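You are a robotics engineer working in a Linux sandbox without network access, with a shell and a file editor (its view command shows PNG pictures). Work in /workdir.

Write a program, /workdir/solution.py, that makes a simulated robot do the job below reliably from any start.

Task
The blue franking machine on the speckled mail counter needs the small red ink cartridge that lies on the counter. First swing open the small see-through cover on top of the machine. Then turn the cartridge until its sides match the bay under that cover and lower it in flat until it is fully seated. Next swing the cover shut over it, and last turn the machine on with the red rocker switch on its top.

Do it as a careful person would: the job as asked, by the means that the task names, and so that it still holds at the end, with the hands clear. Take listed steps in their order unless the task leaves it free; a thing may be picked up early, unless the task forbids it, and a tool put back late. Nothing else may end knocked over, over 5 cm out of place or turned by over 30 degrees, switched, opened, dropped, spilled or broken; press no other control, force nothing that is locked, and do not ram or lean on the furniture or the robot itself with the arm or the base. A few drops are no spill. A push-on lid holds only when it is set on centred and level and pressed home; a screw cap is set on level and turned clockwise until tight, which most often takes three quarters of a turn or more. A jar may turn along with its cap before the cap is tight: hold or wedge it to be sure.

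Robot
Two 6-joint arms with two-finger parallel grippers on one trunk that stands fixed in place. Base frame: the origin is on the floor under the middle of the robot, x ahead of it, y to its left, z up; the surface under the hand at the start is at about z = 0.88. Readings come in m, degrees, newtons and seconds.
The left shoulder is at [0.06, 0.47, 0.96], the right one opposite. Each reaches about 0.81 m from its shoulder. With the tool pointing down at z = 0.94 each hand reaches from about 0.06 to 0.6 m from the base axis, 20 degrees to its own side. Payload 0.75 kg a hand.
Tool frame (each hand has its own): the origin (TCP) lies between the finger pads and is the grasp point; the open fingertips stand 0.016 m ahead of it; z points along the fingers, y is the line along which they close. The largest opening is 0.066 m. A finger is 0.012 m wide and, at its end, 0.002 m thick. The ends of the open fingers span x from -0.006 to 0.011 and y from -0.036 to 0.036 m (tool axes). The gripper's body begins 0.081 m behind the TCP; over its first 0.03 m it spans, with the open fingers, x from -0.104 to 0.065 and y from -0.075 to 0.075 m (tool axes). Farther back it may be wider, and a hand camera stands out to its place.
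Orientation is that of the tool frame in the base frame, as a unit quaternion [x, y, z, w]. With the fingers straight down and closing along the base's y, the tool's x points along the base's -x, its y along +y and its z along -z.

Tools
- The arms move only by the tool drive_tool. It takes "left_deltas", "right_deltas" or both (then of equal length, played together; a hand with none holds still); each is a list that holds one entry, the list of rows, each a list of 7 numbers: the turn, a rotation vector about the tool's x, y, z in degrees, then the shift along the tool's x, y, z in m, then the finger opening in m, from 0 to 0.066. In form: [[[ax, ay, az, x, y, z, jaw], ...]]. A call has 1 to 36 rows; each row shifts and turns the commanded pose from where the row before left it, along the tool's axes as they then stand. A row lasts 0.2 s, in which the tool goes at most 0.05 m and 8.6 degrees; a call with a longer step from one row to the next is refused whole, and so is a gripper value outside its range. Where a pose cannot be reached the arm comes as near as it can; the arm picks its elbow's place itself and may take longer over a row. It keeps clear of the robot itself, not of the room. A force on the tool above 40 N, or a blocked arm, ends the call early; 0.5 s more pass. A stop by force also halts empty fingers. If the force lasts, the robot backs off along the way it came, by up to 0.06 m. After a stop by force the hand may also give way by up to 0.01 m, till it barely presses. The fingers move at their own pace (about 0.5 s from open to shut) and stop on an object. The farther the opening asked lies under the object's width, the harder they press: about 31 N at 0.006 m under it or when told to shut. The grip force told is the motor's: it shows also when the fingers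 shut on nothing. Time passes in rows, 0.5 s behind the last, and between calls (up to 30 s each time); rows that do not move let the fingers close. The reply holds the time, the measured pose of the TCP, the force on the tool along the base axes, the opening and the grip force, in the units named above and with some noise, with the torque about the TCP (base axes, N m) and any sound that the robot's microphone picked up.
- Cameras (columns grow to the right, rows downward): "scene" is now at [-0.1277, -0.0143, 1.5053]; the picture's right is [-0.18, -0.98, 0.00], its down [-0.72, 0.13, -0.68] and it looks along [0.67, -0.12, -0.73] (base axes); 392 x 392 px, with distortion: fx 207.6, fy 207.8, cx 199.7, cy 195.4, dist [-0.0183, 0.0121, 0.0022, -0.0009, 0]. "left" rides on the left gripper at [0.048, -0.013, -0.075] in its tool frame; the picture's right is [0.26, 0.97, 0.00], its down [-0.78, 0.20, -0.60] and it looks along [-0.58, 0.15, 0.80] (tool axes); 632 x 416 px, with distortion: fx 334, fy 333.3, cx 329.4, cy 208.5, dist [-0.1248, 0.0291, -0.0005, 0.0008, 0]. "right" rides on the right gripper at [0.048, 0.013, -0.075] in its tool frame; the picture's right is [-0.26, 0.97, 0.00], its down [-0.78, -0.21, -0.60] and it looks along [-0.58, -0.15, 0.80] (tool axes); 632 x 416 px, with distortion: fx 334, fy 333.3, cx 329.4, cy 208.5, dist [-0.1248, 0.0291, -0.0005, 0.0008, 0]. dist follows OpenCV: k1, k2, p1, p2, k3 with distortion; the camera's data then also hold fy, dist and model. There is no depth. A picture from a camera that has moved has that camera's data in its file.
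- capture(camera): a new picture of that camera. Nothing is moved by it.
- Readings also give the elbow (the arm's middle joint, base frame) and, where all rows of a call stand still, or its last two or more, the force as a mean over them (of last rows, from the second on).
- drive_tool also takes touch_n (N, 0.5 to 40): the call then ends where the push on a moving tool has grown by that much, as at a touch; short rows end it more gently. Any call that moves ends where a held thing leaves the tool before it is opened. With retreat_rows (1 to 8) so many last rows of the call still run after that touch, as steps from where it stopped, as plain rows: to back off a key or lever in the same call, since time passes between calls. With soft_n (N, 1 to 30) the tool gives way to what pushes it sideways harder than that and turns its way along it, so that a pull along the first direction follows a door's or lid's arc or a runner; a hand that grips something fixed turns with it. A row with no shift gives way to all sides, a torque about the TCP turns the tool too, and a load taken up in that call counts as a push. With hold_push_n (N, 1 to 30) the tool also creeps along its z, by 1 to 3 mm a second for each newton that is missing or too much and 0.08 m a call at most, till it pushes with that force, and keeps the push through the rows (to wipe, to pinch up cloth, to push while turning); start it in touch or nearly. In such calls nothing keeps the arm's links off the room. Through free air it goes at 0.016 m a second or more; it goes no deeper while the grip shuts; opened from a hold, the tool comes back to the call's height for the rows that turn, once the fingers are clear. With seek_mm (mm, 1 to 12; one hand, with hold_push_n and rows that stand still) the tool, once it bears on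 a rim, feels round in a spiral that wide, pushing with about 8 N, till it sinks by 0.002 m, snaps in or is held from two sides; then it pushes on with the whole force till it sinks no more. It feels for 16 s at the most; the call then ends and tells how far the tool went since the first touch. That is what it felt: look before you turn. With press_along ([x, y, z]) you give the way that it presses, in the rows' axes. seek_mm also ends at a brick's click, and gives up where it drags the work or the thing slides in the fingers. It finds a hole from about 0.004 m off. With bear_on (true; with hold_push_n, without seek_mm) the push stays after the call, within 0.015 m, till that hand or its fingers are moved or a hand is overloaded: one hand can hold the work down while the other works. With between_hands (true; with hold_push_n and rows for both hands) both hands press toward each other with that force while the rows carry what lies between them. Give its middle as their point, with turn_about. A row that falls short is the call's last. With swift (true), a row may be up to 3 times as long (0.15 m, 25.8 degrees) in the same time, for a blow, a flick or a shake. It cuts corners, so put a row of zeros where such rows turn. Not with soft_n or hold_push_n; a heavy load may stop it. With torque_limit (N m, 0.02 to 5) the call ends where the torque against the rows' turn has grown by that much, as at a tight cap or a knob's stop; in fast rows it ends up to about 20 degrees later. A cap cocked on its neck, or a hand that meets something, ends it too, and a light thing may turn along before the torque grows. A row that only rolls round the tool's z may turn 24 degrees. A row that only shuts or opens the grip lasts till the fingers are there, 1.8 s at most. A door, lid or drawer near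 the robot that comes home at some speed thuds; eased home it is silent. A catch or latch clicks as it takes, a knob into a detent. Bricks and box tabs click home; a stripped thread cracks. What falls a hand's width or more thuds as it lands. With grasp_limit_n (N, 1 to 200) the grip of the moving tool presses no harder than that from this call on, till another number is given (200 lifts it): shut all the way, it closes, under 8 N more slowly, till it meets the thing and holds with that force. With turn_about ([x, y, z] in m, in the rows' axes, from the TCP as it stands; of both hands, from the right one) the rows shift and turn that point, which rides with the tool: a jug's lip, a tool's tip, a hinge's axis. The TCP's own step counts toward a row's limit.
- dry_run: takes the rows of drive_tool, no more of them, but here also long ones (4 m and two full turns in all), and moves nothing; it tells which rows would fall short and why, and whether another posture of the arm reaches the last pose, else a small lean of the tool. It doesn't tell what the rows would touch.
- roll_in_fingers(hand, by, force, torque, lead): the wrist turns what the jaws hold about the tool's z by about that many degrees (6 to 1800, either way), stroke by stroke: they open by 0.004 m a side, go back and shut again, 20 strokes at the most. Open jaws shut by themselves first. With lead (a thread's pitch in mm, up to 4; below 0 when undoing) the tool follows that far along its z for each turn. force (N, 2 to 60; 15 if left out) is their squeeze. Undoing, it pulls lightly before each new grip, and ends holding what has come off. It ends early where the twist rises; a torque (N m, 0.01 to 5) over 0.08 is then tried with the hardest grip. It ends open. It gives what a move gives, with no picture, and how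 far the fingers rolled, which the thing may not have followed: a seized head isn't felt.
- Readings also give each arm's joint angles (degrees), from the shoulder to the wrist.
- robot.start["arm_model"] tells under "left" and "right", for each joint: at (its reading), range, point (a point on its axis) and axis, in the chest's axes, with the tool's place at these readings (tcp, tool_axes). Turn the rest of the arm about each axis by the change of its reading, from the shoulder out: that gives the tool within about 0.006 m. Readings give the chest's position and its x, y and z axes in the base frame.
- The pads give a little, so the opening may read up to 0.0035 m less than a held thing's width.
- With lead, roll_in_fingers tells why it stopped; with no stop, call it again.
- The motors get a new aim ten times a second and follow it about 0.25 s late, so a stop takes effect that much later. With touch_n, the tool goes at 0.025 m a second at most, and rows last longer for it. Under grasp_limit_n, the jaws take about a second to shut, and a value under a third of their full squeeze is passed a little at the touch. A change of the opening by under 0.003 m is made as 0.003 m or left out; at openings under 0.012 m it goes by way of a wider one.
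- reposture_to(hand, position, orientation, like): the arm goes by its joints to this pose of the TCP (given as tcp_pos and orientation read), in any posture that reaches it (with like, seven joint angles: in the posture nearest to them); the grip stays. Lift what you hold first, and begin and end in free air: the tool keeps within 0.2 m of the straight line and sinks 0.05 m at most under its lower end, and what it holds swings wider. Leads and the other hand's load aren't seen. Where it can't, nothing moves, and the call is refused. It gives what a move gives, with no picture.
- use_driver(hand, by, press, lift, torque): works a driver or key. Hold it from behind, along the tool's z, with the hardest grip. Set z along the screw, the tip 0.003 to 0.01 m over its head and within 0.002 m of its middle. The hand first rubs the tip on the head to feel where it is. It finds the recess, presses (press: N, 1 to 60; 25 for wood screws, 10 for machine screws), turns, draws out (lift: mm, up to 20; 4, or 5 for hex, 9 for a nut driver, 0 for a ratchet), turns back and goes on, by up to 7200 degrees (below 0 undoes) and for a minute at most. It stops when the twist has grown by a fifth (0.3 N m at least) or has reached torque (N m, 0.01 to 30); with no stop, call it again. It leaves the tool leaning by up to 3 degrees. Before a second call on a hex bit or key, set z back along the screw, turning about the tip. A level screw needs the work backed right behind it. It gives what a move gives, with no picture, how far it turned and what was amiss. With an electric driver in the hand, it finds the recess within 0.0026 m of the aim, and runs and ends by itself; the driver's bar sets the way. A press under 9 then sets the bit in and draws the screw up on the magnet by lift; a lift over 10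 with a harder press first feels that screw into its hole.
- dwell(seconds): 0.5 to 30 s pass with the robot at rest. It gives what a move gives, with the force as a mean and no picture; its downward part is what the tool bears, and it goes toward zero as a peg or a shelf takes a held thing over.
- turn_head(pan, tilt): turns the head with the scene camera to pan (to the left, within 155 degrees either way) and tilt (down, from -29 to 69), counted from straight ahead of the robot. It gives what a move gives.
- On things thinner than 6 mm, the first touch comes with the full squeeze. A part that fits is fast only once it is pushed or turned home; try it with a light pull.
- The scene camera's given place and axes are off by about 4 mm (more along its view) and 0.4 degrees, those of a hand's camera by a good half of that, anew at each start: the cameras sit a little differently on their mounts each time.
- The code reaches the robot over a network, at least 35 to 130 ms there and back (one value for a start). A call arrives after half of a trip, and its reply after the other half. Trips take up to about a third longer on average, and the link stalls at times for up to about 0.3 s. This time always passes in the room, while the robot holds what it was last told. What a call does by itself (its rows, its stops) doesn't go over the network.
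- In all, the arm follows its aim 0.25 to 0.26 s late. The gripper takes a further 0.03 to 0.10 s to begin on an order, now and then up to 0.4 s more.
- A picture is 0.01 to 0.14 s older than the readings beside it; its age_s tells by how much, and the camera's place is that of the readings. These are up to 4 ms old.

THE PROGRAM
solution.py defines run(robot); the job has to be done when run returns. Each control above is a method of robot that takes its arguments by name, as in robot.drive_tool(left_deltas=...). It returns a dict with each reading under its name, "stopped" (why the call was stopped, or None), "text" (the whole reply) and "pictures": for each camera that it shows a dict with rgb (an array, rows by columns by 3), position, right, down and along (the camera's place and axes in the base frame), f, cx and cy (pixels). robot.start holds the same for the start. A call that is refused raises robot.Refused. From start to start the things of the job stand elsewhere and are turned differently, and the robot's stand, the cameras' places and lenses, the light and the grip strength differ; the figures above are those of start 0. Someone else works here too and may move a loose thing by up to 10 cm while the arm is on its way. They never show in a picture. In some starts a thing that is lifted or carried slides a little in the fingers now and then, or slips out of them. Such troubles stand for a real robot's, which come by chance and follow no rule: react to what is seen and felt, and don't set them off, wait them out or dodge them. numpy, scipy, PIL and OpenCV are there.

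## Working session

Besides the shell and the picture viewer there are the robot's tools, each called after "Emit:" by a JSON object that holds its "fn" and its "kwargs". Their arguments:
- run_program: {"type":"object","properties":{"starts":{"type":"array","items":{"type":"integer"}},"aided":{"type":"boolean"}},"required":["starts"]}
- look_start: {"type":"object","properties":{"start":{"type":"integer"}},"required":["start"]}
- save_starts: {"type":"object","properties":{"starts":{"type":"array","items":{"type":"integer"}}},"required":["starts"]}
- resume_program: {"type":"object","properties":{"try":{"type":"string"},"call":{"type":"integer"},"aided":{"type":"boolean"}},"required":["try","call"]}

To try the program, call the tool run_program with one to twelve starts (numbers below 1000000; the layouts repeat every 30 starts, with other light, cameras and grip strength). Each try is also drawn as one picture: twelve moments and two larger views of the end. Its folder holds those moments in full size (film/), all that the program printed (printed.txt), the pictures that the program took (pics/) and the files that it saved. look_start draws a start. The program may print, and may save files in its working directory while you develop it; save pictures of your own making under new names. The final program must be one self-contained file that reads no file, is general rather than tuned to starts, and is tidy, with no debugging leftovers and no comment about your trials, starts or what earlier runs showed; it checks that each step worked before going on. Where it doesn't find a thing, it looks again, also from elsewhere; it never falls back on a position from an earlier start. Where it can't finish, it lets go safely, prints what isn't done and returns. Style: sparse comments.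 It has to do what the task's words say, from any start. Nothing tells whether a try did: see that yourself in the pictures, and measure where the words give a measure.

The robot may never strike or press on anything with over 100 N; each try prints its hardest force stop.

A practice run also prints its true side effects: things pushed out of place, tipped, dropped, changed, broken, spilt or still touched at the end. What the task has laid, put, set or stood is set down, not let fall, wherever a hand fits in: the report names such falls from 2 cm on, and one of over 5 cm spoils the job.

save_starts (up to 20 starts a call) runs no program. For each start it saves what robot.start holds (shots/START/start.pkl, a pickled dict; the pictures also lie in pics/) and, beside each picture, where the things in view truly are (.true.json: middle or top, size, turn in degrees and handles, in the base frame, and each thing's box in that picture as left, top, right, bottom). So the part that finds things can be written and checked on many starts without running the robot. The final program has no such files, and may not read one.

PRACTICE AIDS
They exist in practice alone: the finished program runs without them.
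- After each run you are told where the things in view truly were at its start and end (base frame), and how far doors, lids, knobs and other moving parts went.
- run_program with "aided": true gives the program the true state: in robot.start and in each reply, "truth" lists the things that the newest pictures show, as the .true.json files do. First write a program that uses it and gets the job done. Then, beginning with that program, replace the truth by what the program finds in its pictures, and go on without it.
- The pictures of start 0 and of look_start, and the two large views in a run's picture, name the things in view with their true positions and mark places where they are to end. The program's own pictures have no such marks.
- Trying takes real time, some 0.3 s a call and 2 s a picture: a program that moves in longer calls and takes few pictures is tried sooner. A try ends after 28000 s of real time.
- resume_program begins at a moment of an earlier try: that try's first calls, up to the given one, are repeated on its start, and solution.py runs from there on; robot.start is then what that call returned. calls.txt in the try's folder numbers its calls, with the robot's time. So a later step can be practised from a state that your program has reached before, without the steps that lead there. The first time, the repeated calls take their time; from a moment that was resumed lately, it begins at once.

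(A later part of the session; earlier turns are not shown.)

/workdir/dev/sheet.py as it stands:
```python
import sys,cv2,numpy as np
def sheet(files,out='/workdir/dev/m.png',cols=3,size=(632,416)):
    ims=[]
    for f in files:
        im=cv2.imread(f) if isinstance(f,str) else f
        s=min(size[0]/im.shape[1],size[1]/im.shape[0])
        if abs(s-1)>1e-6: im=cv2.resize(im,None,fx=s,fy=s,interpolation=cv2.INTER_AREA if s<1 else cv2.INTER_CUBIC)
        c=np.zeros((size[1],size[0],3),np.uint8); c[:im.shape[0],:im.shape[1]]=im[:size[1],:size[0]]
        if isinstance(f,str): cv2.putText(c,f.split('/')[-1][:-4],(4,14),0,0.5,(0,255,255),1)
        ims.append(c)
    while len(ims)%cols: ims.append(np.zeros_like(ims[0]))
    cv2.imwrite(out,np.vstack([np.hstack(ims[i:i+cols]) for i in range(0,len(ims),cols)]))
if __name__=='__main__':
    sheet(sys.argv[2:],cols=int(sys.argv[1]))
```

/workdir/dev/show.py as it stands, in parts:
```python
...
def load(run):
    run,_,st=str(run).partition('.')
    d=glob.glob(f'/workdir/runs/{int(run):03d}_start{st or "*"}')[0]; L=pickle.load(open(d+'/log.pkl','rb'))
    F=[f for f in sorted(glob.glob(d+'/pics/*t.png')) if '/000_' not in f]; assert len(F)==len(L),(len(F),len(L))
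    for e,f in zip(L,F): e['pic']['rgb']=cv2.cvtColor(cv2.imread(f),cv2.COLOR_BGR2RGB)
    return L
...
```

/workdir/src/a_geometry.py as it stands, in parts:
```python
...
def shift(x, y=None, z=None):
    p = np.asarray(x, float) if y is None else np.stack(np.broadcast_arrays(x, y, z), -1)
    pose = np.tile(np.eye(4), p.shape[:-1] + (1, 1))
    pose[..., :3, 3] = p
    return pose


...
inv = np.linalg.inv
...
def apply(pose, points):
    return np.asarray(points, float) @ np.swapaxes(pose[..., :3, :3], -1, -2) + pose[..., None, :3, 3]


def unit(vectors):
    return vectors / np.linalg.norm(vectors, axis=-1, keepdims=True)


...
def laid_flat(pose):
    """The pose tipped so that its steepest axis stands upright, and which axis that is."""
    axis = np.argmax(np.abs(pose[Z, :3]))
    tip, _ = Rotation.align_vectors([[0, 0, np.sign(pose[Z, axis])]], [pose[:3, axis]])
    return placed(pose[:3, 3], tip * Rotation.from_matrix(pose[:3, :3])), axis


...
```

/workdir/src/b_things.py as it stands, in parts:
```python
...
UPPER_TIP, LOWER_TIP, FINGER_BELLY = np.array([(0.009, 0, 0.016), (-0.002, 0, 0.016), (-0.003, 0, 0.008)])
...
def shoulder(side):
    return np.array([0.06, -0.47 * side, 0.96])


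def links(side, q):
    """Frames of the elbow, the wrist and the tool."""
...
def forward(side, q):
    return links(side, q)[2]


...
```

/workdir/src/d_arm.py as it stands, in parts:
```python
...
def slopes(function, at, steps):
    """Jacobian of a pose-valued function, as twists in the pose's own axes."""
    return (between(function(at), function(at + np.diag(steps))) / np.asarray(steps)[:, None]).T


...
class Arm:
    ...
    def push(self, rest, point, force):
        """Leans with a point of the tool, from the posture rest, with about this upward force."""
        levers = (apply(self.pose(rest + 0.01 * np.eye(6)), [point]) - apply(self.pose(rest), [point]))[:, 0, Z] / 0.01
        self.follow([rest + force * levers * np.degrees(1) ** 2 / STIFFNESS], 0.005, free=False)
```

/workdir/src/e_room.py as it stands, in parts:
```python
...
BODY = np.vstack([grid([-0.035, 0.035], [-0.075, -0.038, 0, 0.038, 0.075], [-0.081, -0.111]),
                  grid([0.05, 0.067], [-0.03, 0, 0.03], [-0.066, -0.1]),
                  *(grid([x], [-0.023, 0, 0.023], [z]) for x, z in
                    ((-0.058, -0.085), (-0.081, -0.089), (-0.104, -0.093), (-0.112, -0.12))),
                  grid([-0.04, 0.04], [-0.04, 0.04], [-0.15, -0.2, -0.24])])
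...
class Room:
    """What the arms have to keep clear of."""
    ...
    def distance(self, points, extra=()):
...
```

Emit:
{"fn": "run_program", "kwargs": {"starts": [13,25], "aided": true}}

```text
start 13: the program ran to its end; ended at 321 s after 193 calls; force stops 0; side effects: none; picture: runs/010_start13/film.png
truly, at the start (base frame, m): franker ink cover middle [0.602, -0.03, 1.058], turned to -0.0 degrees (shut 0.0, open 100.0); franker ink cartridge middle [0.355, 0.144, 0.896], turned 33.0 degrees; franker ink bay top [0.606, -0.03, 1.019], turned -90.0 degrees; outgoing post tray middle [0.43, -0.61, 0.905], turned -90.0 degrees; annual accounts middle [0.58, -0.61, 0.998], turned -90.0 degrees; tax notice middle [0.45, -0.3, 0.88], its own corners [[0.307, -0.197, 0.881], [0.315, -0.413, 0.881], [0.593, -0.403, 0.88], [0.586, -0.187, 0.88]], 100% lying open; audit report middle [0.622, -0.61, 0.998], turned -90.0 degrees; report cooling rack middle [0.61, -0.61, 0.935], turned -90.0 degrees
truly, at the end (base frame, m): franker ink cover middle [0.601, -0.03, 1.058], turned to -0.0 degrees (shut 0.0, open 100.0); franker ink cartridge middle [0.604, -0.03, 1.036], turned 90.0 degrees; franker ink bay top [0.605, -0.03, 1.019], turned -90.0 degrees; outgoing post tray middle [0.43, -0.61, 0.905], turned -90.0 degrees; annual accounts middle [0.58, -0.61, 0.998], turned -90.0 degrees; tax notice middle [0.45, -0.3, 0.88], its own corners [[0.307, -0.197, 0.881], [0.315, -0.413, 0.881], [0.593, -0.403, 0.88], [0.586, -0.187, 0.88]], 100% lying open; audit report middle [0.622, -0.61, 0.998], turned -90.0 degrees; report cooling rack middle [0.61, -0.61, 0.935], turned -90.0 degrees
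truly, parts that move: franker ink cover turns from 0 (shut) to 100 (open) degrees: -0 at the start, -0 to 100 on the way, -0 at the end; franking machine priority key slides from 0 (shut) to 2 (open) mm: -0 at the start, -0 to -0 on the way, -0 at the end; franking machine refill key slides from 0 (shut) to 2 (open) mm: -0 at the start, -0 to -0 on the way, -0 at the end; franking machine large key slides from 0 (shut) to 2 (open) mm: -0 at the start, -0 to -0 on the way, -0 at the end; franking machine letter key slides from 0 (shut) to 2 (open) mm: -0 at the start, -0 to -0 on the way, -0 at the end; second mail drawer slides from 0 (shut) to 390 (open) mm: 0 at the start, 0 to 0 on the way, 0 at the end; franking machine power switch turns from -12 (shut) to 12 (open) degrees: -12 at the start, -12 to 12 on the way, 12 at the end; franking machine nine key slides from 0 (shut) to 2 (open) mm: -0 at the start, -0 to -0 on the way, -0 at the end
 68  117 ## TROUBLE the cartridge catches on the bay @ insert<load_cartridge
104  174 ## TROUBLE the cartridge catches on the bay @ insert<load_cartridge

start 25: the program ran to its end; ended at 234 s after 166 calls; force stops 2, the hardest at 40 N; side effects: none; picture: runs/010_start25/film.png
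truly, at the start (base frame, m): franker ink cartridge middle [0.435, 0.0, 0.896], turned -39.0 degrees; franker ink bay top [0.656, -0.23, 1.019], turned -90.0 degrees; franking machine power switch middle [0.67, -0.1, 1.018], turned to -12.0 degrees (shut -12.0, open 12.0); tax notice middle [0.5, -0.5, 0.88], its own corners [[0.357, -0.397, 0.881], [0.364, -0.613, 0.881], [0.643, -0.603, 0.88], [0.636, -0.388, 0.88]], 100% lying open; franking machine refill key middle [0.544, -0.27, 0.991], slid to -0.0 (shut 0.0, open 0.002); franking machine priority key middle [0.544, -0.22, 0.991], slid to -0.0 (shut 0.0, open 0.002); franking machine large key middle [0.544, -0.175, 0.991], slid to -0.0 (shut 0.0, open 0.002); franking machine letter key middle [0.544, -0.13, 0.991], slid to -0.0 (shut 0.0, open 0.002)
truly, at the end (base frame, m): franker ink cover middle [0.652, -0.23, 1.058], turned to -0.0 degrees (shut 0.0, open 100.0); franker ink cartridge middle [0.657, -0.232, 1.036], turned -90.0 degrees; franker ink bay top [0.655, -0.23, 1.019], turned -90.0 degrees; franking machine power switch middle [0.67, -0.1, 1.018], turned to -11.8 degrees (shut -12.0, open 12.0); tax notice middle [0.5, -0.5, 0.88], its own corners [[0.357, -0.397, 0.881], [0.364, -0.613, 0.881], [0.643, -0.603, 0.88], [0.636, -0.388, 0.88]], 100% lying open; franking machine refill key middle [0.544, -0.27, 0.991], slid to -0.0 (shut 0.0, open 0.002); franking machine priority key middle [0.544, -0.22, 0.991], slid to -0.0 (shut 0.0, open 0.002); franking machine large key middle [0.544, -0.175, 0.991], slid to -0.0 (shut 0.0, open 0.002); franking machine letter key middle [0.544, -0.13, 0.991], slid to -0.0 (shut 0.0, open 0.002)
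truly, parts that move: franking machine power switch turns from -12 (shut) to 12 (open) degrees: -12 at the start, -12 to -11.8 on the way, -11.8 at the end; franking machine refill key slides from 0 (shut) to 2 (open) mm: -0 at the start, -0 to -0 on the way, -0 at the end; franking machine priority key slides from 0 (shut) to 2 (open) mm: -0 at the start, -0 to -0 on the way, -0 at the end; franking machine large key slides from 0 (shut) to 2 (open) mm: -0 at the start, -0 to -0 on the way, -0 at the end; franking machine letter key slides from 0 (shut) to 2 (open) mm: -0 at the start, -0 to -0 on the way, -0 at the end; second mail drawer slides from 0 (shut) to 390 (open) mm: 0 at the start, 0 to 0 on the way, 0 at the end; franker ink cover turns from 0 (shut) to 100 (open) degrees: -0 at the start, -0 to 100 on the way, -0 at the end; franking machine nine key slides from 0 (shut) to 2 (open) mm: -0 at the start, -0 to -0 on the way, -0 at the end
 32   51 ## TROUBLE the fingers did not close on the cartridge as planned @ pick<restage
114  166 !! stopped drive_tool stopped in row 1 (right hand): the force on the tool passed its limit at 40 N (
114  166 ## TROUBLE the right arm stopped: stopped in row 1 (right hand): the force on the tool passed its lim
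145  204 ## TROUBLE the display is still blank @ switch_on
163  225 !! stopped drive_tool stopped in row 1 (right hand): the force on the tool passed its limit at 40 N (
163  225 ## TROUBLE the right arm stopped: stopped in row 1 (right hand): the force on the tool passed its lim
Not done: switch the machine on (the right arm stopped: stopped in row 1 (right hand): the force on the tool passed its limit at 40 N (the readings are from after the stop); the commanded pose is now the measured one).
```

```bash
cd /workdir; awk '$1>=50 && $1<=150' runs/010_start13/trace.txt | grep -v -E "pick|survey|cart right|set_down|set off|SET|PICK" | cut -c1-170
```

```text
 50   96    trace miss [0.  1.6 1. ] [ 0.2 -0.1  0.2] F [3.1, 16.3, -6.6] [0.01, 0.22, 0.07] bend 64 settle
 51   97    trace miss [0.  1.5 1.2] [ 0.2 -0.1  0.2] F [2.6, 15.5, -6.0] [-0.02, 0.21, 0.03] bend 64 settle
 53  100    width 0.0468
 55  104 M[10] 135 sur 8.9 [0.3 1.1 0.1] [-4.6  0.9  1. ] cov 100.0 sw -12.0 align<insert
 56  105    trace miss [ 0.3 -0.4  4.4] [0.1 0.6 0.4] F [9.2, 12.4, -2.6] [0.13, -0.12, 0.34] bend 43 align
 57  105 M[11] 122 sur 2.2 [ 0.1  0.4 -0.1] [-0.1  0.4 -0.8] cov 100.0 sw -12.0 align<insert
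 58  106    trace miss [-0.4 -0.2  1. ] [ 0.2 -0.   0.1] F [-9.7, -17.8, -4.7] [0.05, -0.14, 0.24] bend 43 align
 59  106 M[12] 133 sur 1.3 [0.1 0.3 0. ] [ 0.2 -0.5  0.3] cov 100.0 sw -12.0 align<insert
 59  106 C[12] 0.91 sur 0.6 [-0.5 -0.2 -0.6] [0.  0.5 1.6] check_hold<insert
 59  106    hold True tip [-3.  -0.6  4.9] pitch 67 head 1 cam top w 0.0468
 60  109    trace miss [ 0.1  0.3 -1.5] [-0.  -0.3 -0.2] F [-20.2, -25.4, -8.1] [0.05, -0.27, 0.27] bend 24 insert
 61  110    trace miss [ 0.4  0.6 -2.9] [-0.1 -0.1  0.2] F [21.3, 28.2, 5.2] [-0.07, 0.31, -0.26] bend 24 settle
 62  111    trace miss [-0.5 -0.5  0.4] [-0.   0.1  0.2] F [21.4, 30.5, 5.0] [-0.07, 0.05, -0.2] bend 25 settle
 63  111 B[13] 44 sur 2.4 [0.  0.1 0. ] [0.5 1.6 2.6]
 63  111 C[13] 0.81 sur 0.0 [-0.1  0.1 -0.2] [ 0.1 -0.  -0.2] check_hold<insert
 63  111    hold True tip [-3.1 -0.6  5.1] pitch 67 head 1 cam top w 0.0468
 64  112    trace miss [-0.7 -2.2 -0.7] [-0.3 -0.2 -0.1] F [-18.7, -26.2, -7.3] [0.05, -0.24, 0.26] bend 24 settle
 65  113    trace miss [-0.3  0.3 -4. ] [-0.2 -0.3 -0.3] F [-17.9, -26.8, -7.6] [-0.08, -0.1, -0.11] bend 23 settle
 66  114    trace miss [-0.1  1.5 -3. ] [ 0.1  0.  -0.5] F [10.3, 15.1, 0.5] [0.04, 0.13, 0.03] bend 23 settle
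 67  114    trace miss [-1.  -0.1  3.4] [0.1 0.3 0.2] F [1.4, 1.3, -7.8] [0.08, -0.15, 0.29] bend 23 settle
 68  117    trace miss [ 1.4 -2.1 -5. ] [-0.4 -0.  -0.1] F [20.6, 30.0, 3.4] [-0.08, 0.22, -0.31] bend 31 insert
 68  117 ## TROUBLE the cartridge catches on the bay @ insert<load_cartridge
 71  125    hold True tip [-3.4 -0.5  5.4] pitch 67 head 1 cam top w 0.0468
 85  151    trace miss [ 0.5 -0.4 -1.7] [0.2 0.1 0. ] F [4.6, 11.3, -9.2] [0.15, 0.35, 0.08] bend 108 settle
 86  152    trace miss [ 0.2  0.4 -0.4] [-0.  -0.2 -0.2] F [-0.2, -1.8, -9.3] [-0.04, -0.12, 0.01] bend 108 settle
 88  155    width 0.0468
 90  158 M[18] 150 sur 3.2 [0.9 1.  0.5] [-3.4  2.7 -1.6] cov 100.0 sw -12.0 align<insert
 91  160    trace miss [  1.    0.7 -10.8] [-0.2 -0.8  0. ] F [15.8, 27.1, 3.3] [-0.15, 0.2, -0.33] bend 43 align
 92  160 M[19] 156 sur 0.4 [0.1 0.2 0. ] [-0.2  0.1  0.1] cov 100.0 sw -12.0 align<insert
 93  162    trace miss [0.3 0.2 2.8] [-0.2  0.3 -0.2] F [0.9, -1.1, -9.5] [0.09, -0.14, 0.32] bend 42 align
 94  162 M[20] 132 sur 0.4 [0.1 0.1 0.1] [0.2 0.4 0. ] cov 100.0 sw -12.0 align<insert
 94  162 C[20] 0.86 sur 1.0 [-0.4  0.2 -1. ] [-0.7  0.5  2.8] check_hold<insert
 94  162    hold True tip [-2.3 -0.6  3.7] pitch 68 head 1 cam top w 0.0468
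 95  165    trace miss [ 1.3 -1.4 -4.4] [-0.4 -0.2 -0.2] F [-20.6, -25.5, -8.4] [0.03, -0.24, 0.3] bend 24 insert
 96  166    trace miss [ 0.3  0.5 -3.2] [-0.1 -0.3 -0.2] F [13.3, 18.3, 1.6] [-0.14, -0.07, -0.14] bend 24 settle
 97  167    trace miss [-1.7  0.5  0.7] [ 0.3 -0.1 -0. ] F [19.6, 28.0, 3.9] [-0.03, 0.21, -0.28] bend 25 settle
 98  168    trace miss [-0.6 -0.6  0.4] [-0.   0.2 -0.2] F [-17.7, -24.7, -7.1] [0.1, -0.17, 0.28] bend 25 settle
 99  168 B[21] 49 sur 1.8 [-0.1  0.1 -0.1] [ 0.7 -1.   2.3]
 99  168 C[21] 0.73 sur 0.4 [-0.6 -0.1 -0.6] [ 0.2  0.3 -0.2] check_hold<insert
 99  168    hold True tip [-2.4 -0.9  3.9] pitch 68 head 2 cam top w 0.0468
100  169    trace miss [-0.7 -0.4 -4.2] [-0.4  0.  -0.7] F [20.6, 29.7, 3.9] [-0.18, 0.05, -0.32] bend 27 settle
101  170    trace miss [-0.  -0.3 -3.9] [ 0.1 -0.3 -0.2] F [16.1, 23.8, 3.3] [-0.03, 0.17, -0.22] bend 27 settle
102  170    trace miss [-1.1  0.2 -2.3] [-0.1 -0.1 -0.6] F [-11.3, -17.4, -7.7] [0.24, 0.02, 0.32] bend 26 settle
103  171    trace miss [ 0.5 -1.   0.3] [ 0.1 -0.2 -0.1] F [-16.4, -21.1, -7.7] [-0.13, -0.02, -0.17] bend 26 settle
104  174    trace miss [ 1.4 -0.4 10.5] [-0.   0.3  0.6] F [15.2, 17.9, 4.3] [-0.04, 0.22, -0.35] bend 29 insert
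104  174 ## TROUBLE the cartridge catches on the bay @ insert<load_cartridge
107  182    hold True tip [-2.6 -0.6  4.1] pitch 67 head 2 cam top w 0.0468
122  210    trace miss [0.6 1.9 0.3] [0.  0.  0.3] F [-1.0, -4.6, -5.8] [0.14, 0.37, 0.14] bend 98 settle
123  211    trace miss [-0.5 -1.3 -1.4] [-0.3 -0.1 -0.4] F [3.9, 15.1, -8.1] [-0.11, -0.31, -0.13] bend 99 settle
124  212    trace miss [-0.3 -0.2 -0.6] [-0.2 -0.1  0.2] F [-1.1, -1.9, -7.4] [-0.02, 0.01, -0.15] bend 98 settle
126  215    width 0.0468
128  219 M[25] 130 sur 3.0 [ 0.8  1.2 -0.3] [-4.4  0.6 -2.8] cov 100.0 sw -12.0 align<insert
129  220    trace miss [-0.3 -0.5 -6.9] [-0.7 -0.7 -0.7] F [15.4, 25.2, 3.4] [0.04, 0.03, 0.1] bend 43 align
130  220 M[26] 159 sur 1.8 [0.1 0.  0.1] [0.4 0.4 1.2] cov 100.0 sw -12.0 align<insert
131  222    trace miss [-0.4 -1.4 -3.7] [-0.3 -0.4 -0.1] F [14.7, 24.4, 2.8] [-0.1, 0.08, -0.27] bend 43 align
132  222 M[27] 144 sur 2.1 [-0.2  0.1 -0.1] [-0.6 -0.2 -1.1] cov 100.0 sw -12.0 align<insert
132  222 C[27] 0.93 sur 0.7 [-0.5 -0.  -0.7] [-0.3  0.5  2.2] check_hold<insert
132  222    hold True tip [-2.7 -0.6  4.3] pitch 67 head 1 cam top w 0.0468
133  225    trace miss [ 0.2 -0.9  1.6] [ 0.1  0.4 -0.4] F [-19.8, -25.5, -5.8] [-0.05, -0.09, -0.06] bend 24 insert
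134  226    trace miss [ 0.7  0.9 -0.7] [ 0.1 -0.2 -0.1] F [-18.6, -27.9, -8.4] [0.04, -0.22, 0.27] bend 22 settle
135  226    trace miss [ 0.7  0.1 -5.6] [-0.3 -0.1 -0.2] F [23.5, 31.1, 4.5] [-0.05, 0.26, -0.3] bend 23 settle
136  227    trace miss [-0.6 -0.5 -0.8] [-0.2 -0.1 -0.1] F [1.3, -0.6, -9.0] [0.06, -0.21, 0.27] bend 23 settle
137  228    trace miss [-0.2  0.1  2.1] [0.1 0.3 0.3] F [8.9, 12.0, 1.7] [-0.09, 0.14, -0.32] bend 23 settle
138  228 B[28] 47 sur 1.6 [-0.1  0.  -0.1] [ 1.4 -1.5  2. ]
138  228 C[28] 0.81 sur 0.0 [-0.1  0.  -0.2] [ 0.2  0.1 -0.4] check_hold<insert
138  228    hold True tip [-2.9 -0.7  4.7] pitch 68 head 1 cam top w 0.0468
139  230    trace miss [ 0.5 -0.4  3.8] [ 0.1  0.2 -0.1] F [-9.5, -13.7, -7.8] [0.05, -0.23, 0.24] bend 22 settle
140  230    trace miss [-0.4 -0.1  6.4] [-0.   0.4  0.2] F [10.7, 13.6, 3.6] [0.03, 0.12, 0.04] bend 22 settle
141  232    trace miss [-0.5  0.2  3. ] [-0.   0.3  0.1] F [11.6, 18.3, 5.5] [-0.07, 0.29, -0.31] bend 23 settle
142  232    trace miss [-0.1  0.3 -0.9] [0.  0.1 0.2] F [8.7, 14.1, 5.4] [-0.11, 0.19, -0.3] bend 24 settle
143  235    trace miss [ 0.4 -0.4 -0.7] [ 0.1  0.1 -0.1] F [9.9, 15.3, -0.1] [-0.05, 0.18, -0.22] bend 30 insert
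145  239    trace miss [ 0.3  0.5 -2. ] [ 0.  -0.1 -0.3] F [18.1, 25.5, 3.5] [0.2, 0.0, 0.3] bend 37 insert
148  242 M[29] 264 sur 0.5 [ 0.3  0.1 -0.2] [-0.1  1.5 -1.2] cov 100.0 sw -12.0 visit_machine<stance
148  242 STANCE the bay right pitch 60 head 8 cam top
150  244 M[30] 150 sur 1.2 [ 0.   0.3 -0.2] [-1.  -2.  -0.4] cov 100.0 sw -12.0 align<look_into_bay
150  244 C[30] 1.00 sur 0.1 [0.4 0.8 0.7] [-0.5  0.4 -0.6] look_into_bay<seat
```

```bash
cd /workdir && awk '($1>=18 && $1<=34) || $1>=104' runs/010_start25/trace.txt | cut -c1-170
```

```text
 20   35 C[4] 0.69 sur 0.5 [-3.   1.  -0.4] [ 1.  -3.8 -1.9] survey<locate_cartridge
 20   35 C[4] 0.70 sur 12.8 [ 3.7  2.2 -0.2] [ -1.    1.4 -22.6] survey<locate_cartridge
 20   35    cart right [411.3  87.1 896.9] yaw -125.6 up 1.00 true [0.406, 0.042, 0.896] -39.0
 20   35 PICK right pitch 30 head 54 cam low span 0.040 [59.9 45.8 54.9 -9.5 52.3 10.2]
 22   40 C[5] 0.70 sur 2.0 [ 0.8 -5.4  6.2] [ 5.3 -4.1 -3.5] pick<restage
 22   40 C[5] 0.70 sur 12.2 [-0.2 -1.3 -0.6] [-0.2 -0.3  5.6] pick<restage
 22   40    cart right [410.3  75.9 897. ] yaw -125.7 up 1.00 true [0.406, 0.042, 0.896] -39.0
 24   41 C[6] 0.73 sur 2.5 [ 0.8 -3.3  8.1] [ 6.1 -5.  -4.6] pick<restage
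 24   41 C[6] 0.73 sur 2.0 [ 0.1 -0.4 -0.2] [-0.1 -0.2  1.2] pick<restage
 24   41    cart right [409.7  76.6 896.8] yaw -124.7 up 1.00 true [0.406, 0.042, 0.896] -39.0
 26   42 C[7] 0.64 sur 3.1 [ 2.  -2.3  5. ] [1.9 9.  8.9] pick<restage
 26   42    cart right [399.6  58.  917.9] yaw -124.7 up 1.00 true [0.406, 0.042, 0.896] -39.0
 28   45 C[8] 0.56 sur 4.1 [ 2.2 -0.9  4.9] [ 1.5 11.7  9.5] pick<restage
 28   45    cart right [396.8  55.  919.7] yaw -124.0 up 1.00 true [0.406, 0.042, 0.896] -39.0
 30   49    trace miss [ 0.3 -0.  -1.3] [ 0.  -0.  -0.1] F [-13.1, -20.8, -2.8] [-0.35, 0.17, -0.04] bend 53 pick
 31   50    trace miss [0.1 0.  0.8] [ 0.   0.1 -0.1] F [-10.6, -18.3, -4.3] [0.24, -0.2, 0.07] bend 53 settle
 32   51 ## TROUBLE the fingers did not close on the cartridge as planned @ pick<restage
 34   55    trace miss [ 0.2  0.4 -1. ] [-0.1  0.2 -0.3] F [-1.3, -1.5, -8.8] [0.22, -0.26, -0.01] bend 51 recover
105  157 M[24] 263 sur 0.1 [0.1 0.  0. ] [ 0.3 -0.1 -0.8] cov -0.0 sw -12.0 visit_machine<shut_cover
105  157    cover_angle 0.5
107  158 M[25] 263 sur 0.2 [-0.  -0.1 -0. ] [-0.   0.1  0.3] cov -0.0 sw -12.0 visit_machine<stance
107  158 STANCE the switch right pitch 52 head 20 cam top
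109  160 M[26] 86 sur 0.3 [0.1 0.  0.4] [-0.6  0.5 -0.5] cov None sw -12.0 align<switch_on
111  161 M[27] 90 sur 0.2 [ 0. -0. -0.] [ 0.1  0.2 -0.3] cov None sw -12.0 align<switch_on
114  166 !! stopped drive_tool stopped in row 1 (right hand): the force on the tool passed its limit at 40 N (the readings are from after the stop); the commanded pose is
114  166 ## TROUBLE the right arm stopped: stopped in row 1 (right hand): the force on the tool passed its limit at 40 N (the readings are from after the stop); the comma
114  166    F [3.9, 3.5, 0.5] [-0.08, -0.1, 0.01] q [  36.    46.5   37.1  -20.8   46.3 -132.2]
116  170    trace miss [ 0.5 -1.  -0.8] [ 0.1  0.2 -0. ] F [27.8, 19.0, 7.0] [0.2, -0.16, 0.15] bend 32 recover
119  173 M[28] 264 sur 0.0 [-0.  -0.1 -0.4] [ 0.7 -0.8  0.9] cov -0.0 sw -11.9 visit_machine<stance
119  173 STANCE the switch right pitch 50 head 28 cam top
121  176 M[29] 82 sur 0.4 [0.  0.1 0.5] [-0.5  1.  -0.1] cov None sw -11.9 align<switch_on
123  177 M[30] 87 sur 0.6 [-0.1  0.1 -0. ] [ 0.1  0.  -0.6] cov None sw -11.9 align<switch_on
125  178 M[31] 88 sur 0.2 [ 0. -0.  0.] [ 0.1 -0.1  0.4] cov None sw -11.9 align<switch_on
132  184 M[32] 54 sur 0.1 [-0.   0.1 -0.1] [-0.2 -0.3 -0.6] cov None sw None switch_on
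137  190    trace miss [ 0.  -1.  19.9] [0.6 1.9 0.7] F [11.0, 5.9, 5.7] [-0.51, 0.17, 0.26] bend 23 switch_on
138  192 push -5 moved [-0.3  0.1 -0.4] lag [-0.18, -0.83, -0.05, -0.83, -0.86, -1.92] F [14.9, 8.3, 18.5]
139  193 push -9 moved [-0.8  0.1 -1. ] lag [0.0, -1.1, -0.38, -1.05, -0.8, -2.93] F [5.1, 0.5, 15.4]
140  196 push -14 moved [-5.2 -0.2 -8.6] lag [0.46, -1.66, -0.41, -0.89, 0.01, -1.72] F [-3.5, -0.1, 17.3]
141  198 push -20 moved [ -7.7   0.3 -11.8] lag [0.58, -2.49, -0.15, -0.82, -0.39, -1.27] F [-4.8, 0.8, 21.6]
145  204 M[33] 259 sur 0.1 [ 0.  -0.1 -0.4] [ 0.5 -0.5  0.5] cov -0.0 sw -12.0 visit_machine<switch_on
145  204    display_is_on False
145  204 ## TROUBLE the display is still blank @ switch_on
147  208    trace miss [-4.4 -0.3  4. ] [0.4 0.1 0.5] F [9.7, 6.9, -1.0] [0.08, -0.23, 0.3] bend 76 recover
149  210 M[34] 264 sur 0.0 [-0.  -0.   0.1] [-0.1  0.2  0.2] cov -0.0 sw -12.0 visit_machine<stance
149  210 STANCE the switch right pitch 52 head 20 cam top
151  212 M[35] 94 sur 0.1 [0.1 0.  0.2] [-0.3  0.3 -0.5] cov None sw -12.0 align<switch_on
153  213 M[36] 91 sur 0.4 [-0. -0. -0.] [-0.   0.1 -0.6] cov None sw -12.0 align<switch_on
160  222 M[37] 68 sur 0.0 [-0. -0.  0.] [-0.  -0.2  0.2] cov None sw None switch_on
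163  225 !! stopped drive_tool stopped in row 1 (right hand): the force on the tool passed its limit at 40 N (the readings are from after the stop); the commanded pose is
163  225 ## TROUBLE the right arm stopped: stopped in row 1 (right hand): the force on the tool passed its limit at 40 N (the readings are from after the stop); the comma
163  225    F [1.7, 1.5, -0.3] [0.0, -0.17, 0.03] q [  36.    46.4   35.9  -20.3   46.9 -131.6]
165  228    trace miss [0.4 0.9 2.9] [0.6 0.3 1.2] F [23.1, 16.9, 5.1] [0.13, -0.33, 0.11] bend 30 recover
```

```bash
cd /workdir/dev; cat > t12.py <<'P'
from show import *
np.set_printoptions(precision=1,suppress=True,linewidth=200)
P=pickle.load(open('/workdir/runs/010_start25/push.pkl','rb')); L=load('10.25')
e=L[31]; m=e['camera']@e['fits'][0][3]; m=laid_flat(m)[0]; room=Room(m)
for n,side,q,c,F,T,st,w,err in P:
    if 133<=n<=141:
        pose=inv(m)@shift(err[6:])@forward(side,q+err[:6]); B=apply(pose,BODY); d=room.distance(apply(m,B))
        i=np.argsort(d)[:2]
        print(n,apply(pose,[LOWER_TIP])[0]*1e3,F,T,[(BODY[k]*1e3,B[k]*1e3,round(d[k]*1e3)) for k in i])
print(np.round(pose,2))
P
python3 t12.py; rm -f m.png; python3 show.py 3 10.25:4 5 7 8 31 32
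```

```text
133 [ 23.6 129.5  17.5] [16.1, 12.5, 19.7] [-1.29, 0.75, -0.28] [(array([-35.,  75., -81.]), array([-50.1,  27.3,  33.8]), 15), (array([-104.,   23.,  -93.]), array([-117.5,   76.4,    8. ]), 32)]
134 [ 24.2 129.6  18.4] [6.3, 6.5, 15.7] [-1.54, 0.83, -0.36] [(array([-35.,  75., -81.]), array([-50. ,  27.6,  33.7]), 15), (array([-104.,   23.,  -93.]), array([-117.1,   77.2,    8.5]), 32)]
135 [ 23.9 129.9  19.1] [19.8, 13.0, 17.5] [-1.27, 0.96, 0.12] [(array([-35.,  75., -81.]), array([-50.1,  27.7,  33.6]), 15), (array([-104.,   23.,  -93.]), array([-117.3,   77.3,    8.7]), 32)]
136 [ 24.3 129.4  18.4] [13.7, 7.7, 18.1] [-1.12, 0.9, -0.08] [(array([-35.,  75., -81.]), array([-50.2,  27.7,  33.6]), 16), (array([-104.,   23.,  -93.]), array([-117.3,   77.7,    8.8]), 32)]
137 [ 23.4 129.1  22. ] [11.0, 5.9, 5.7] [-0.51, 0.17, 0.26] [(array([-35.,  75., -81.]), array([-52.2,  27.8,  33.6]), 18), (array([-104.,   23.,  -93.]), array([-118.4,   78.8,    8.6]), 32)]
138 [ 23.  129.3  21.7] [14.9, 8.3, 18.5] [-1.15, 0.98, -0.01] [(array([-35.,  75., -81.]), array([-52. ,  27.5,  33.4]), 17), (array([-104.,   23.,  -93.]), array([-118.4,   78. ,    7.8]), 32)]
139 [ 22.6 129.2  21. ] [5.1, 0.5, 15.4] [-1.14, 0.83, 0.42] [(array([-35.,  75., -81.]), array([-52.3,  27.4,  33.6]), 18), (array([-104.,   23.,  -93.]), array([-118.8,   77.7,    7.8]), 32)]
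140 [ 18.1 128.8  13.4] [-3.5, -0.1, 17.3] [-1.45, 0.74, -0.49] [(array([-35.,  75., -81.]), array([-57.5,  28. ,  28.6]), 24), (array([-104.,   23.,  -93.]), array([-124.2,   79. ,    5.2]), 32)]
141 [ 15.7 129.3  10.3] [-4.8, 0.8, 21.6] [-1.47, 0.72, -0.85] [(array([-35.,  75., -81.]), array([-57.5,  27. ,  28.1]), 24), (array([-104.,   23.,  -93.]), array([-125.4,   75.8,    3.2]), 30)]
[[ 0.7  0.2  0.7  0. ]
 [-0.1 -0.9  0.4  0.1]
 [ 0.7 -0.3 -0.7  0. ]
 [ 0.   0.   0.   1. ]]
```

```bash
cd /workdir/dev; cat >> t12.py <<'P'
for n,side,q,c,F,T,st,w,err in P:
    if 126<=n<=141 or 112<=n<=114 or 154<=n<=163:
        pose=inv(m)@shift(err[6:])@forward(side,q+err[:6])
        print(n,'tip',apply(pose,[LOWER_TIP])[0]*1e3,'corner',apply(inv(pose),[[-0.034,0.033,0.041]])[0]*1e3,F,T)
P
python3 t12.py | tail -28
```

```text
 [ 0.   0.   0.   1. ]]
112 tip [-10.3 132.1  29.4] corner [  8.9  87.9 -35.7] [24.8, 20.7, 6.5] [-0.18, 0.32, -0.13]
113 tip [ 22.5 131.1  17. ] corner [ -3.9  79.9 -67.7] [-22.0, -15.2, -6.1] [-0.05, -0.09, -0.02]
114 tip [ 22.2 130.7   8.3] corner [  2.7  77.  -72.4] [3.9, 3.5, 0.5] [-0.08, -0.1, 0.01]
126 tip [-11.3 130.3  32.1] corner [ -4.1  83.3 -39.9] [-3.3, -2.9, -8.8] [0.1, -0.16, 0.04]
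127 tip [ 23.3 129.1  18.5] corner [-18.5  71.1 -71.8] [-30.5, -18.6, -8.3] [-0.01, -0.27, -0.03]
128 tip [ 24.4 129.5  18.6] corner [-18.9  71.1 -72.8] [21.4, 15.4, 18.6] [-0.83, 0.8, -0.48]
129 tip [ 22.9 129.9  17.7] corner [-18.9  71.  -72.6] [-11.1, -6.1, 2.5] [-0.73, 0.13, -0.12]
130 tip [ 22.7 130.1  17.9] corner [-19.   71.1 -72.5] [-26.4, -16.5, -4.7] [-0.4, -0.09, 0.01]
131 tip [ 23.4 129.6  17.2] corner [-18.9  70.9 -72.7] [15.6, 11.4, 16.8] [-0.94, 0.8, -0.25]
133 tip [ 23.6 129.5  17.5] corner [-19.   70.9 -72.6] [16.1, 12.5, 19.7] [-1.29, 0.75, -0.28]
134 tip [ 24.2 129.6  18.4] corner [-19.   71.  -72.8] [6.3, 6.5, 15.7] [-1.54, 0.83, -0.36]
135 tip [ 23.9 129.9  19.1] corner [-19.   71.  -72.8] [19.8, 13.0, 17.5] [-1.27, 0.96, 0.12]
136 tip [ 24.3 129.4  18.4] corner [-18.9  71.  -72.8] [13.7, 7.7, 18.1] [-1.12, 0.9, -0.08]
137 tip [ 23.4 129.1  22. ] corner [-17.7  71.3 -70.9] [11.0, 5.9, 5.7] [-0.51, 0.17, 0.26]
138 tip [ 23.  129.3  21.7] corner [-17.7  71.1 -71.1] [14.9, 8.3, 18.5] [-1.15, 0.98, -0.01]
139 tip [ 22.6 129.2  21. ] corner [-17.6  71.3 -70.8] [5.1, 0.5, 15.4] [-1.14, 0.83, 0.42]
140 tip [ 18.1 128.8  13.4] corner [-10.2  70.6 -71.2] [-3.5, -0.1, 17.3] [-1.45, 0.74, -0.49]
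141 tip [ 15.7 129.3  10.3] corner [ -9.6  70.4 -71.6] [-4.8, 0.8, 21.6] [-1.47, 0.72, -0.85]
154 tip [ -9.6 129.4  37.1] corner [  3.1  87.6 -30.9] [7.0, 6.4, -3.8] [0.12, -0.32, 0.09]
155 tip [ 21.6 128.6   6. ] corner [  3.8  75.3 -72.1] [-28.7, -20.5, -8.2] [0.11, -0.35, 0.09]
156 tip [ 21.6 128.4   6.4] corner [  2.4  75.5 -71.6] [-28.4, -19.7, -8.8] [0.12, -0.35, 0.06]
157 tip [ 22.5 130.4  16.1] corner [  0.1  79.1 -67.8] [9.6, 6.5, -4.0] [0.04, 0.06, 0.04]
158 tip [ 23.3 129.3  17.8] corner [ -3.5  78.9 -66.9] [-19.5, -15.2, -8.1] [0.19, -0.22, 0.1]
159 tip [ 23.4 128.8  16.7] corner [ -3.3  78.1 -67.4] [4.8, 3.5, 7.2] [-0.12, 0.29, -0.1]
161 tip [ 23.4 128.6  15.7] corner [ -2.7  77.7 -67.9] [-9.5, -7.2, -0.7] [0.18, -0.2, 0.09]
162 tip [ 22.1 130.3  10.9] corner [  0.3  77.9 -70.3] [-24.8, -19.1, -8.0] [0.1, -0.36, 0.08]
163 tip [ 22.6 130.8  15.7] corner [ -0.7  79.1 -68.6] [1.7, 1.5, -0.3] [0.0, -0.17, 0.03]
```

View /workdir/dev/m.png

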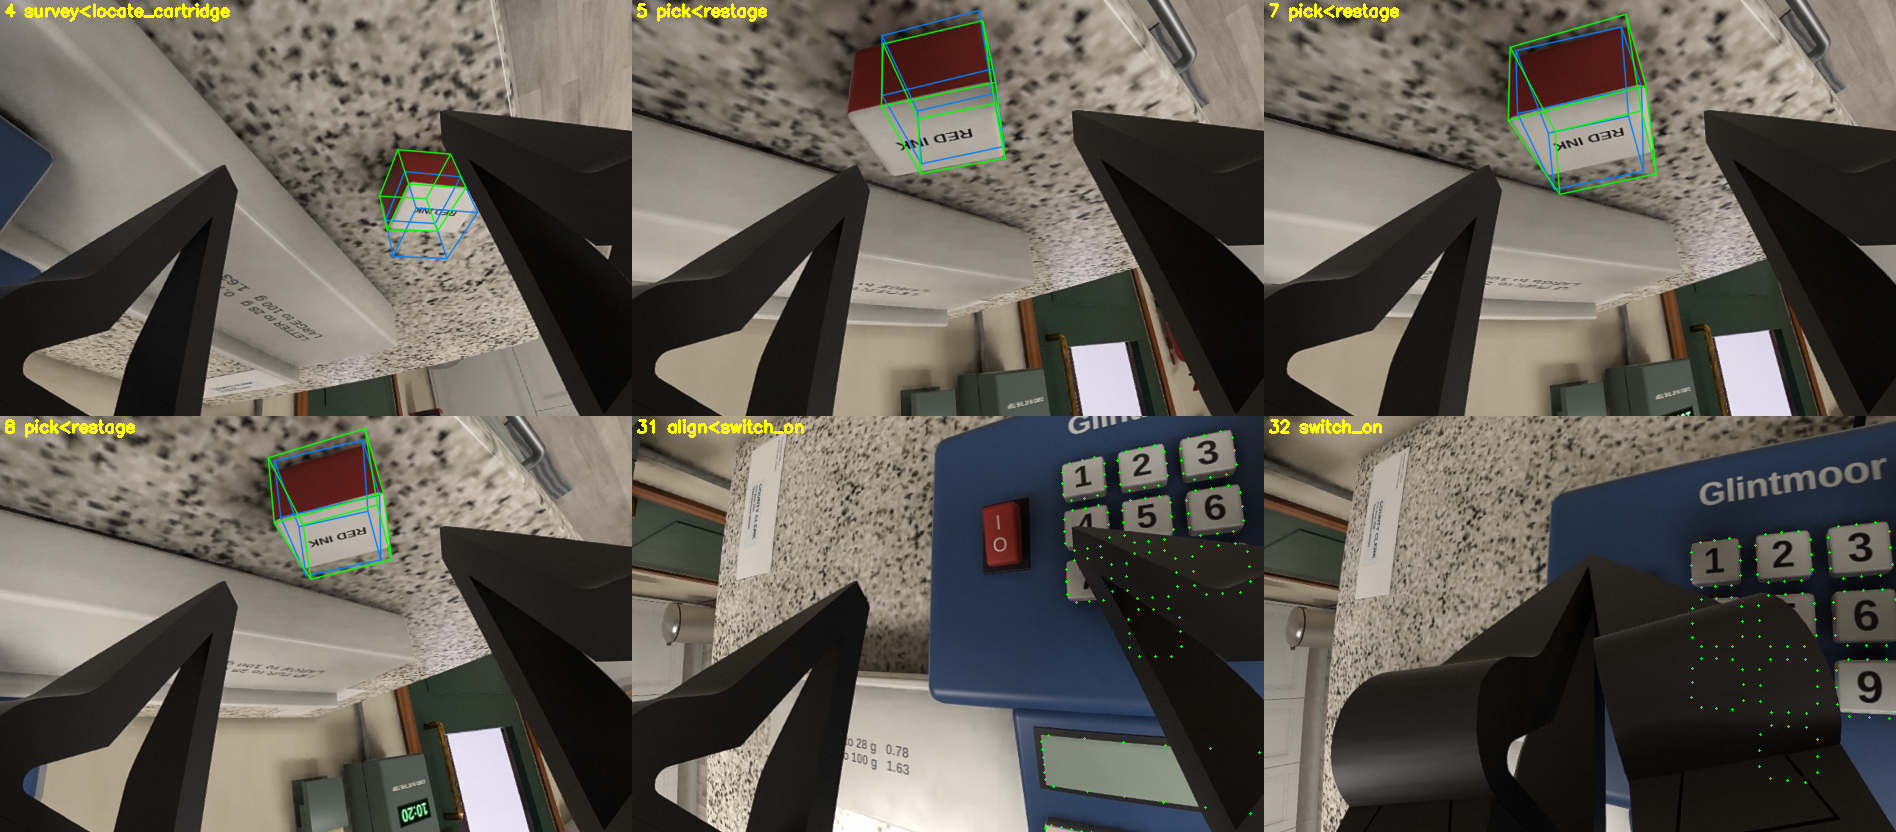

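```bash
cd /workdir/dev; cat > t13.py <<'P'
from show import *
np.set_printoptions(precision=2,suppress=True,linewidth=200)
P=pickle.load(open(sys.argv[1],'rb'))
prev={}
for n,side,q,c,F,T,st,w,err in P:
    if side in prev and int(sys.argv[2])<=n<=int(sys.argv[3]):
        q0,c0=prev[side]; r=np.hypot(*(forward(side,q)[:2,3]-shoulder(side)[:2]))
        print(n,'r%.2f'%r,' | '.join('%6.2f %6.2f %5.2f'%(c[j]-c0[j],q[j]-q0[j],q[j]-c[j]) for j in (0,1,2,4)),w[:14])
    prev[side]=q,c
P
echo "dcmd dq lag for waist|shoulder|elbow|wrist"; python3 t13.py ../runs/010_start13/push.pkl 53 70;  python3 t13.py ../runs/010_start13/push.pkl 89 104;  python3 t13.py ../runs/010_start13/push.pkl 127 146
```

```text
dcmd dq lag for waist|shoulder|elbow|wrist
53 r0.60   0.00   0.02 -0.01 |  -3.02  -2.41  3.23 |  -2.31  -1.62  0.42 |   0.84   0.96  0.04 follow<trace
54 r0.65 -20.53 -20.38  0.14 |  -4.01  -6.68  0.56 | -19.72 -19.46  0.68 |  -5.76  -5.56  0.24 follow<travel
56 r0.64   0.57   0.25 -0.18 |  -3.63  -1.10  3.08 |  -0.07  -0.09  0.66 |   0.79   0.47 -0.08 follow<trace
58 r0.64  -0.21  -0.04  0.00 |   3.02   0.16  0.23 |  -0.40  -0.02  1.04 |   0.20   0.03 -0.25 follow<trace
60 r0.69  -6.16  -5.99  0.17 |  11.30  11.62  0.55 | -18.69 -19.15  0.59 |  -2.16  -1.90  0.02 follow<trace
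61 r0.69   0.11   0.03  0.09 |  -2.47  -0.00  3.02 |   1.18   0.43 -0.17 |  -0.60  -0.30  0.32 follow<trace
62 r0.69  -0.10   0.01  0.19 |  -0.52  -0.56  2.98 |  -0.18   0.49  0.51 |   0.42  -0.04 -0.14 follow<trace
64 r0.69   0.02  -0.04  0.13 |   3.09   0.02 -0.09 |  -1.69  -0.40  1.80 |   0.16   0.16 -0.14 follow<trace
65 r0.69   0.35   0.09 -0.14 |   0.47   0.78  0.22 |  -0.56  -0.92  1.44 |   0.02   0.14 -0.02 follow<trace
66 r0.69  -0.37   0.03  0.26 |  -1.75   0.00  1.97 |  -0.17   0.01  1.61 |  -0.47  -0.38  0.07 follow<trace
67 r0.69  -0.06   0.02  0.35 |  -1.26  -0.56  2.67 |  -0.17   0.01  1.80 |   0.38   0.23 -0.08 follow<trace
68 r0.69  -0.08  -0.25  0.17 |  -0.53  -0.38  2.82 |   8.50   7.29  0.60 |  -3.18  -3.13 -0.04 follow<trace
69 r0.68   0.00  -0.00  0.17 |  -3.93  -3.58  3.16 |   0.00  -0.23  0.37 |   0.00   0.08  0.05 follow<recover
70 r0.42  18.38  18.16 -0.05 | -23.13 -26.21  0.09 |  80.10  79.75  0.02 |  13.81  13.61 -0.16 follow<travel
89 r0.65 -12.72 -12.56  0.12 |  19.95  18.73  0.88 | -65.26 -65.89  0.30 | -10.61  -9.88  0.30 follow<travel
91 r0.64   0.41   0.08 -0.21 |  -3.25  -0.96  3.16 |   2.05   1.69 -0.07 |  -0.66  -0.83  0.12 follow<trace
93 r0.64   0.07   0.15 -0.14 |  -0.60  -0.53  3.23 |  -1.39  -1.12  0.20 |   0.65   0.61  0.08 follow<trace
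95 r0.69  -6.45  -6.13  0.19 |  13.92  11.34  0.65 | -17.84 -17.40  0.65 |  -3.31  -3.33  0.06 follow<trace
96 r0.69   0.54   0.14 -0.20 |  -2.05   0.18  2.88 |  -0.22  -0.58  0.29 |  -0.20   0.11  0.37 follow<trace
97 r0.69  -0.13   0.06 -0.01 |  -0.82  -1.03  2.67 |   0.59   1.28  0.98 |  -0.14  -0.58 -0.07 follow<trace
98 r0.69  -0.31  -0.04  0.26 |   2.69   0.19  0.17 |  -0.66  -0.10  1.55 |   0.29   0.14 -0.22 follow<trace
100 r0.69  -0.33  -0.22  0.37 |  -3.22  -0.62  2.77 |   1.56   1.45  1.44 |  -1.22  -0.83  0.16 follow<trace
101 r0.69  -0.09  -0.20  0.27 |   0.28  -0.17  2.31 |  -0.66   0.04  2.13 |  -0.01  -0.42 -0.24 follow<trace
102 r0.69   0.55   0.18 -0.10 |   1.84   0.02  0.49 |  -0.56  -0.20  2.50 |   0.33   0.31 -0.26 follow<trace
103 r0.69  -0.48  -0.24  0.14 |   0.43   0.02  0.08 |  -0.56  -0.58  2.48 |   0.08   0.02 -0.32 follow<trace
104 r0.69   0.41   0.04 -0.22 |  -2.44  -0.09  2.43 |   7.00   3.50 -1.02 |  -2.87  -1.84  0.72 follow<trace
127 r0.65 -14.64 -14.82 -0.04 |  13.76  11.94  0.69 | -54.66 -55.34 -0.06 | -13.00 -12.30  0.32 follow<travel
129 r0.64   0.52   0.48 -0.07 |  -2.56  -0.00  3.24 |   1.47   0.79 -0.73 |   0.92   0.99  0.39 follow<trace
131 r0.64  -0.45  -0.16  0.22 |  -0.53  -0.73  3.04 |   0.01   0.62 -0.12 |  -0.76  -0.74  0.41 follow<trace
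133 r0.69  -5.71  -5.76  0.17 |  14.30  11.39  0.14 | -20.85 -19.13  1.60 |  -1.92  -2.58 -0.25 follow<trace
134 r0.69   0.34   0.01 -0.16 |   0.39   0.90  0.65 |  -0.56  -1.60  0.56 |   0.37   0.57 -0.05 follow<trace
135 r0.69   0.04   0.05 -0.15 |  -2.58  -0.04  3.19 |   1.22   1.05  0.39 |  -0.55  -0.13  0.37 follow<trace
136 r0.69  -0.03   0.04 -0.07 |  -0.30  -0.49  3.00 |  -0.66   0.04  1.09 |   0.24   0.15  0.28 follow<trace
137 r0.69  -0.30  -0.02  0.21 |   1.00  -0.10  1.91 |  -0.26  -0.17  1.18 |  -0.22  -0.27  0.23 follow<trace
139 r0.69  -0.20  -0.26  0.14 |   0.04   0.04  1.90 |  -0.11  -0.83  0.46 |   0.34   0.22  0.12 follow<trace
140 r0.69   0.35   0.13 -0.08 |  -0.32  -0.03  2.20 |   0.81  -0.28 -0.63 |  -0.33   0.25  0.69 follow<trace
141 r0.69  -0.31   0.01  0.24 |  -0.03  -0.06  2.17 |   0.56   0.68 -0.51 |  -0.35  -0.30  0.75 follow<trace
142 r0.69  -0.07  -0.06  0.25 |   0.48   0.01  1.69 |   0.23   0.62 -0.11 |  -0.11  -0.33  0.53 follow<trace
143 r0.69  -0.02  -0.11  0.16 |  -1.98  -0.82  2.85 |   6.14   6.58  0.33 |  -2.76  -3.10  0.19 follow<trace
144 r0.69   0.00  -0.00  0.16 |   0.00  -0.03  2.83 |   0.00  -0.01  0.32 |   0.00   0.01  0.19 grip<insert
145 r0.67   2.71   2.45 -0.10 |  -6.27  -5.90  3.19 |   6.88   6.41 -0.15 |   2.14   1.92 -0.02 follow<trace
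146 r0.67   0.00  -0.01 -0.10 |   0.00  -0.33  2.87 |   0.00   0.39  0.24 |   0.00  -0.01 -0.03 grip<visit_mac
```

```bash
cd /workdir/dev; cat > t14.py <<'P'
from show import *
np.set_printoptions(precision=2,suppress=True,linewidth=200)
def torques(side,q,F,T):
    pose=forward(side,q); J=slopes(lambda q: forward(side,q),q,[0.01]*6)
    R=pose[:3,:3]
    return (R@J[:3]).T@T+(R@J[3:]).T@F*np.degrees(1)
def data(f):
    P=pickle.load(open(f,'rb')); out=[]; prev={}
    for n,side,q,c,F,T,st,w,err in P:
        if side in prev and not st:
            el,wr,to=links(side,q); s=shoulder(side); u=unit((wr[:3,3]-s)*[1,1,0])
            out.append(dict(n=n,side=side,q=q,lag=q-c,dq=q-prev[side],tau=torques(side,q,F,T),w=w,r=[(x[:3,3]-s)@u for x in (el,wr,to)],F=F))
        prev[side]=q
    return out
if __name__=='__main__':
  for f in sys.argv[1:]:
    D=[d for d in data(f) if d['side']==1]
    lag,tau,dq,q,r=[np.array([d[k] for d in D]) for k in ('lag','tau','dq','q','r')]
    ok=q[:,2]>60
    for j in range(6):
        A=np.c_[tau[:,j],np.ones(len(D)),r]
        s=np.linalg.lstsq(A[ok],lag[ok,j],rcond=None)[0]; res=lag[:,j]-A@s
        fw,bw=dq[:,j]>0.5,dq[:,j]<-0.5
        print(j,'K %.0f'%(57.3/s[0]),s[1:],'res %.3f near %.3f'%(res[ok].std(),res[~ok].std()),'tau fwd',np.percentile(tau[fw,j],[10,50,90]),'back',np.percentile(tau[bw,j],[10,50,90]))
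P
python3 t14.py ../runs/010_start13/push.pkl ../runs/010_start25/push.pkl
```

```text
0 K 6884 [ 0.2  -0.12 -1.65  1.14] res 0.148 near 0.188 tau fwd [-2.86  0.23  2.79] back [-3.82 -2.09  0.88]
1 K 157 [0.26 4.42 0.12 0.18] res 0.370 near 0.908 tau fwd [-3.12 -1.31  0.89] back [-1.1   3.03  5.35]
2 K 356 [-0.02 -2.71  1.62  0.11] res 0.202 near 0.705 tau fwd [-3.32 -2.29 -0.57] back [1.62 3.15 4.24]
3 K -1202 [-0.85  0.72  7.08 -4.28] res 0.369 near 0.384 tau fwd [-0.14  0.44  1.15] back [-1.03 -0.29  0.34]
4 K 3152 [ 0.39  1.59 -4.89  2.95] res 0.220 near 0.376 tau fwd [-4.35  0.07  4.33] back [-5.31  0.26  4.95]
5 K -1262 [ 0.02 -1.38 -1.74  2.07] res 0.357 near 0.483 tau fwd [-0.05  0.03  0.09] back [-0.08 -0.04  0.04]
0 K -1715 [-0.    0.81 -1.02  0.81] res 0.107 near 0.199 tau fwd [-0.82  0.65  1.78] back [-1.73 -0.69  1.06]
1 K 221 [-3.01 -9.33 12.04  0.71] res 0.756 near 1.275 tau fwd [-3.23  0.4   2.83] back [-1.86  0.9   4.53]
2 K 538 [-0.66 -2.18 -1.61  3.62] res 0.227 near 0.404 tau fwd [-7.03 -4.57 -1.33] back [3.28 4.53 6.54]
3 K -4905 [ 1.85  5.53 -3.8  -2.07] res 0.363 near 0.363 tau fwd [-0.15  0.1   0.57] back [-0.58 -0.33  0.4 ]
4 K -4119 [-0.39 -1.42  3.75 -1.51] res 0.265 near 0.393 tau fwd [-3.36  0.9   5.05] back [-4.99 -1.12  2.5 ]
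5 K -87 [-0.43 -0.7  -3.73  4.26] res 0.378 near 1.051 tau fwd [-0.04  0.03  0.09] back [-0.09 -0.04  0.06]
```

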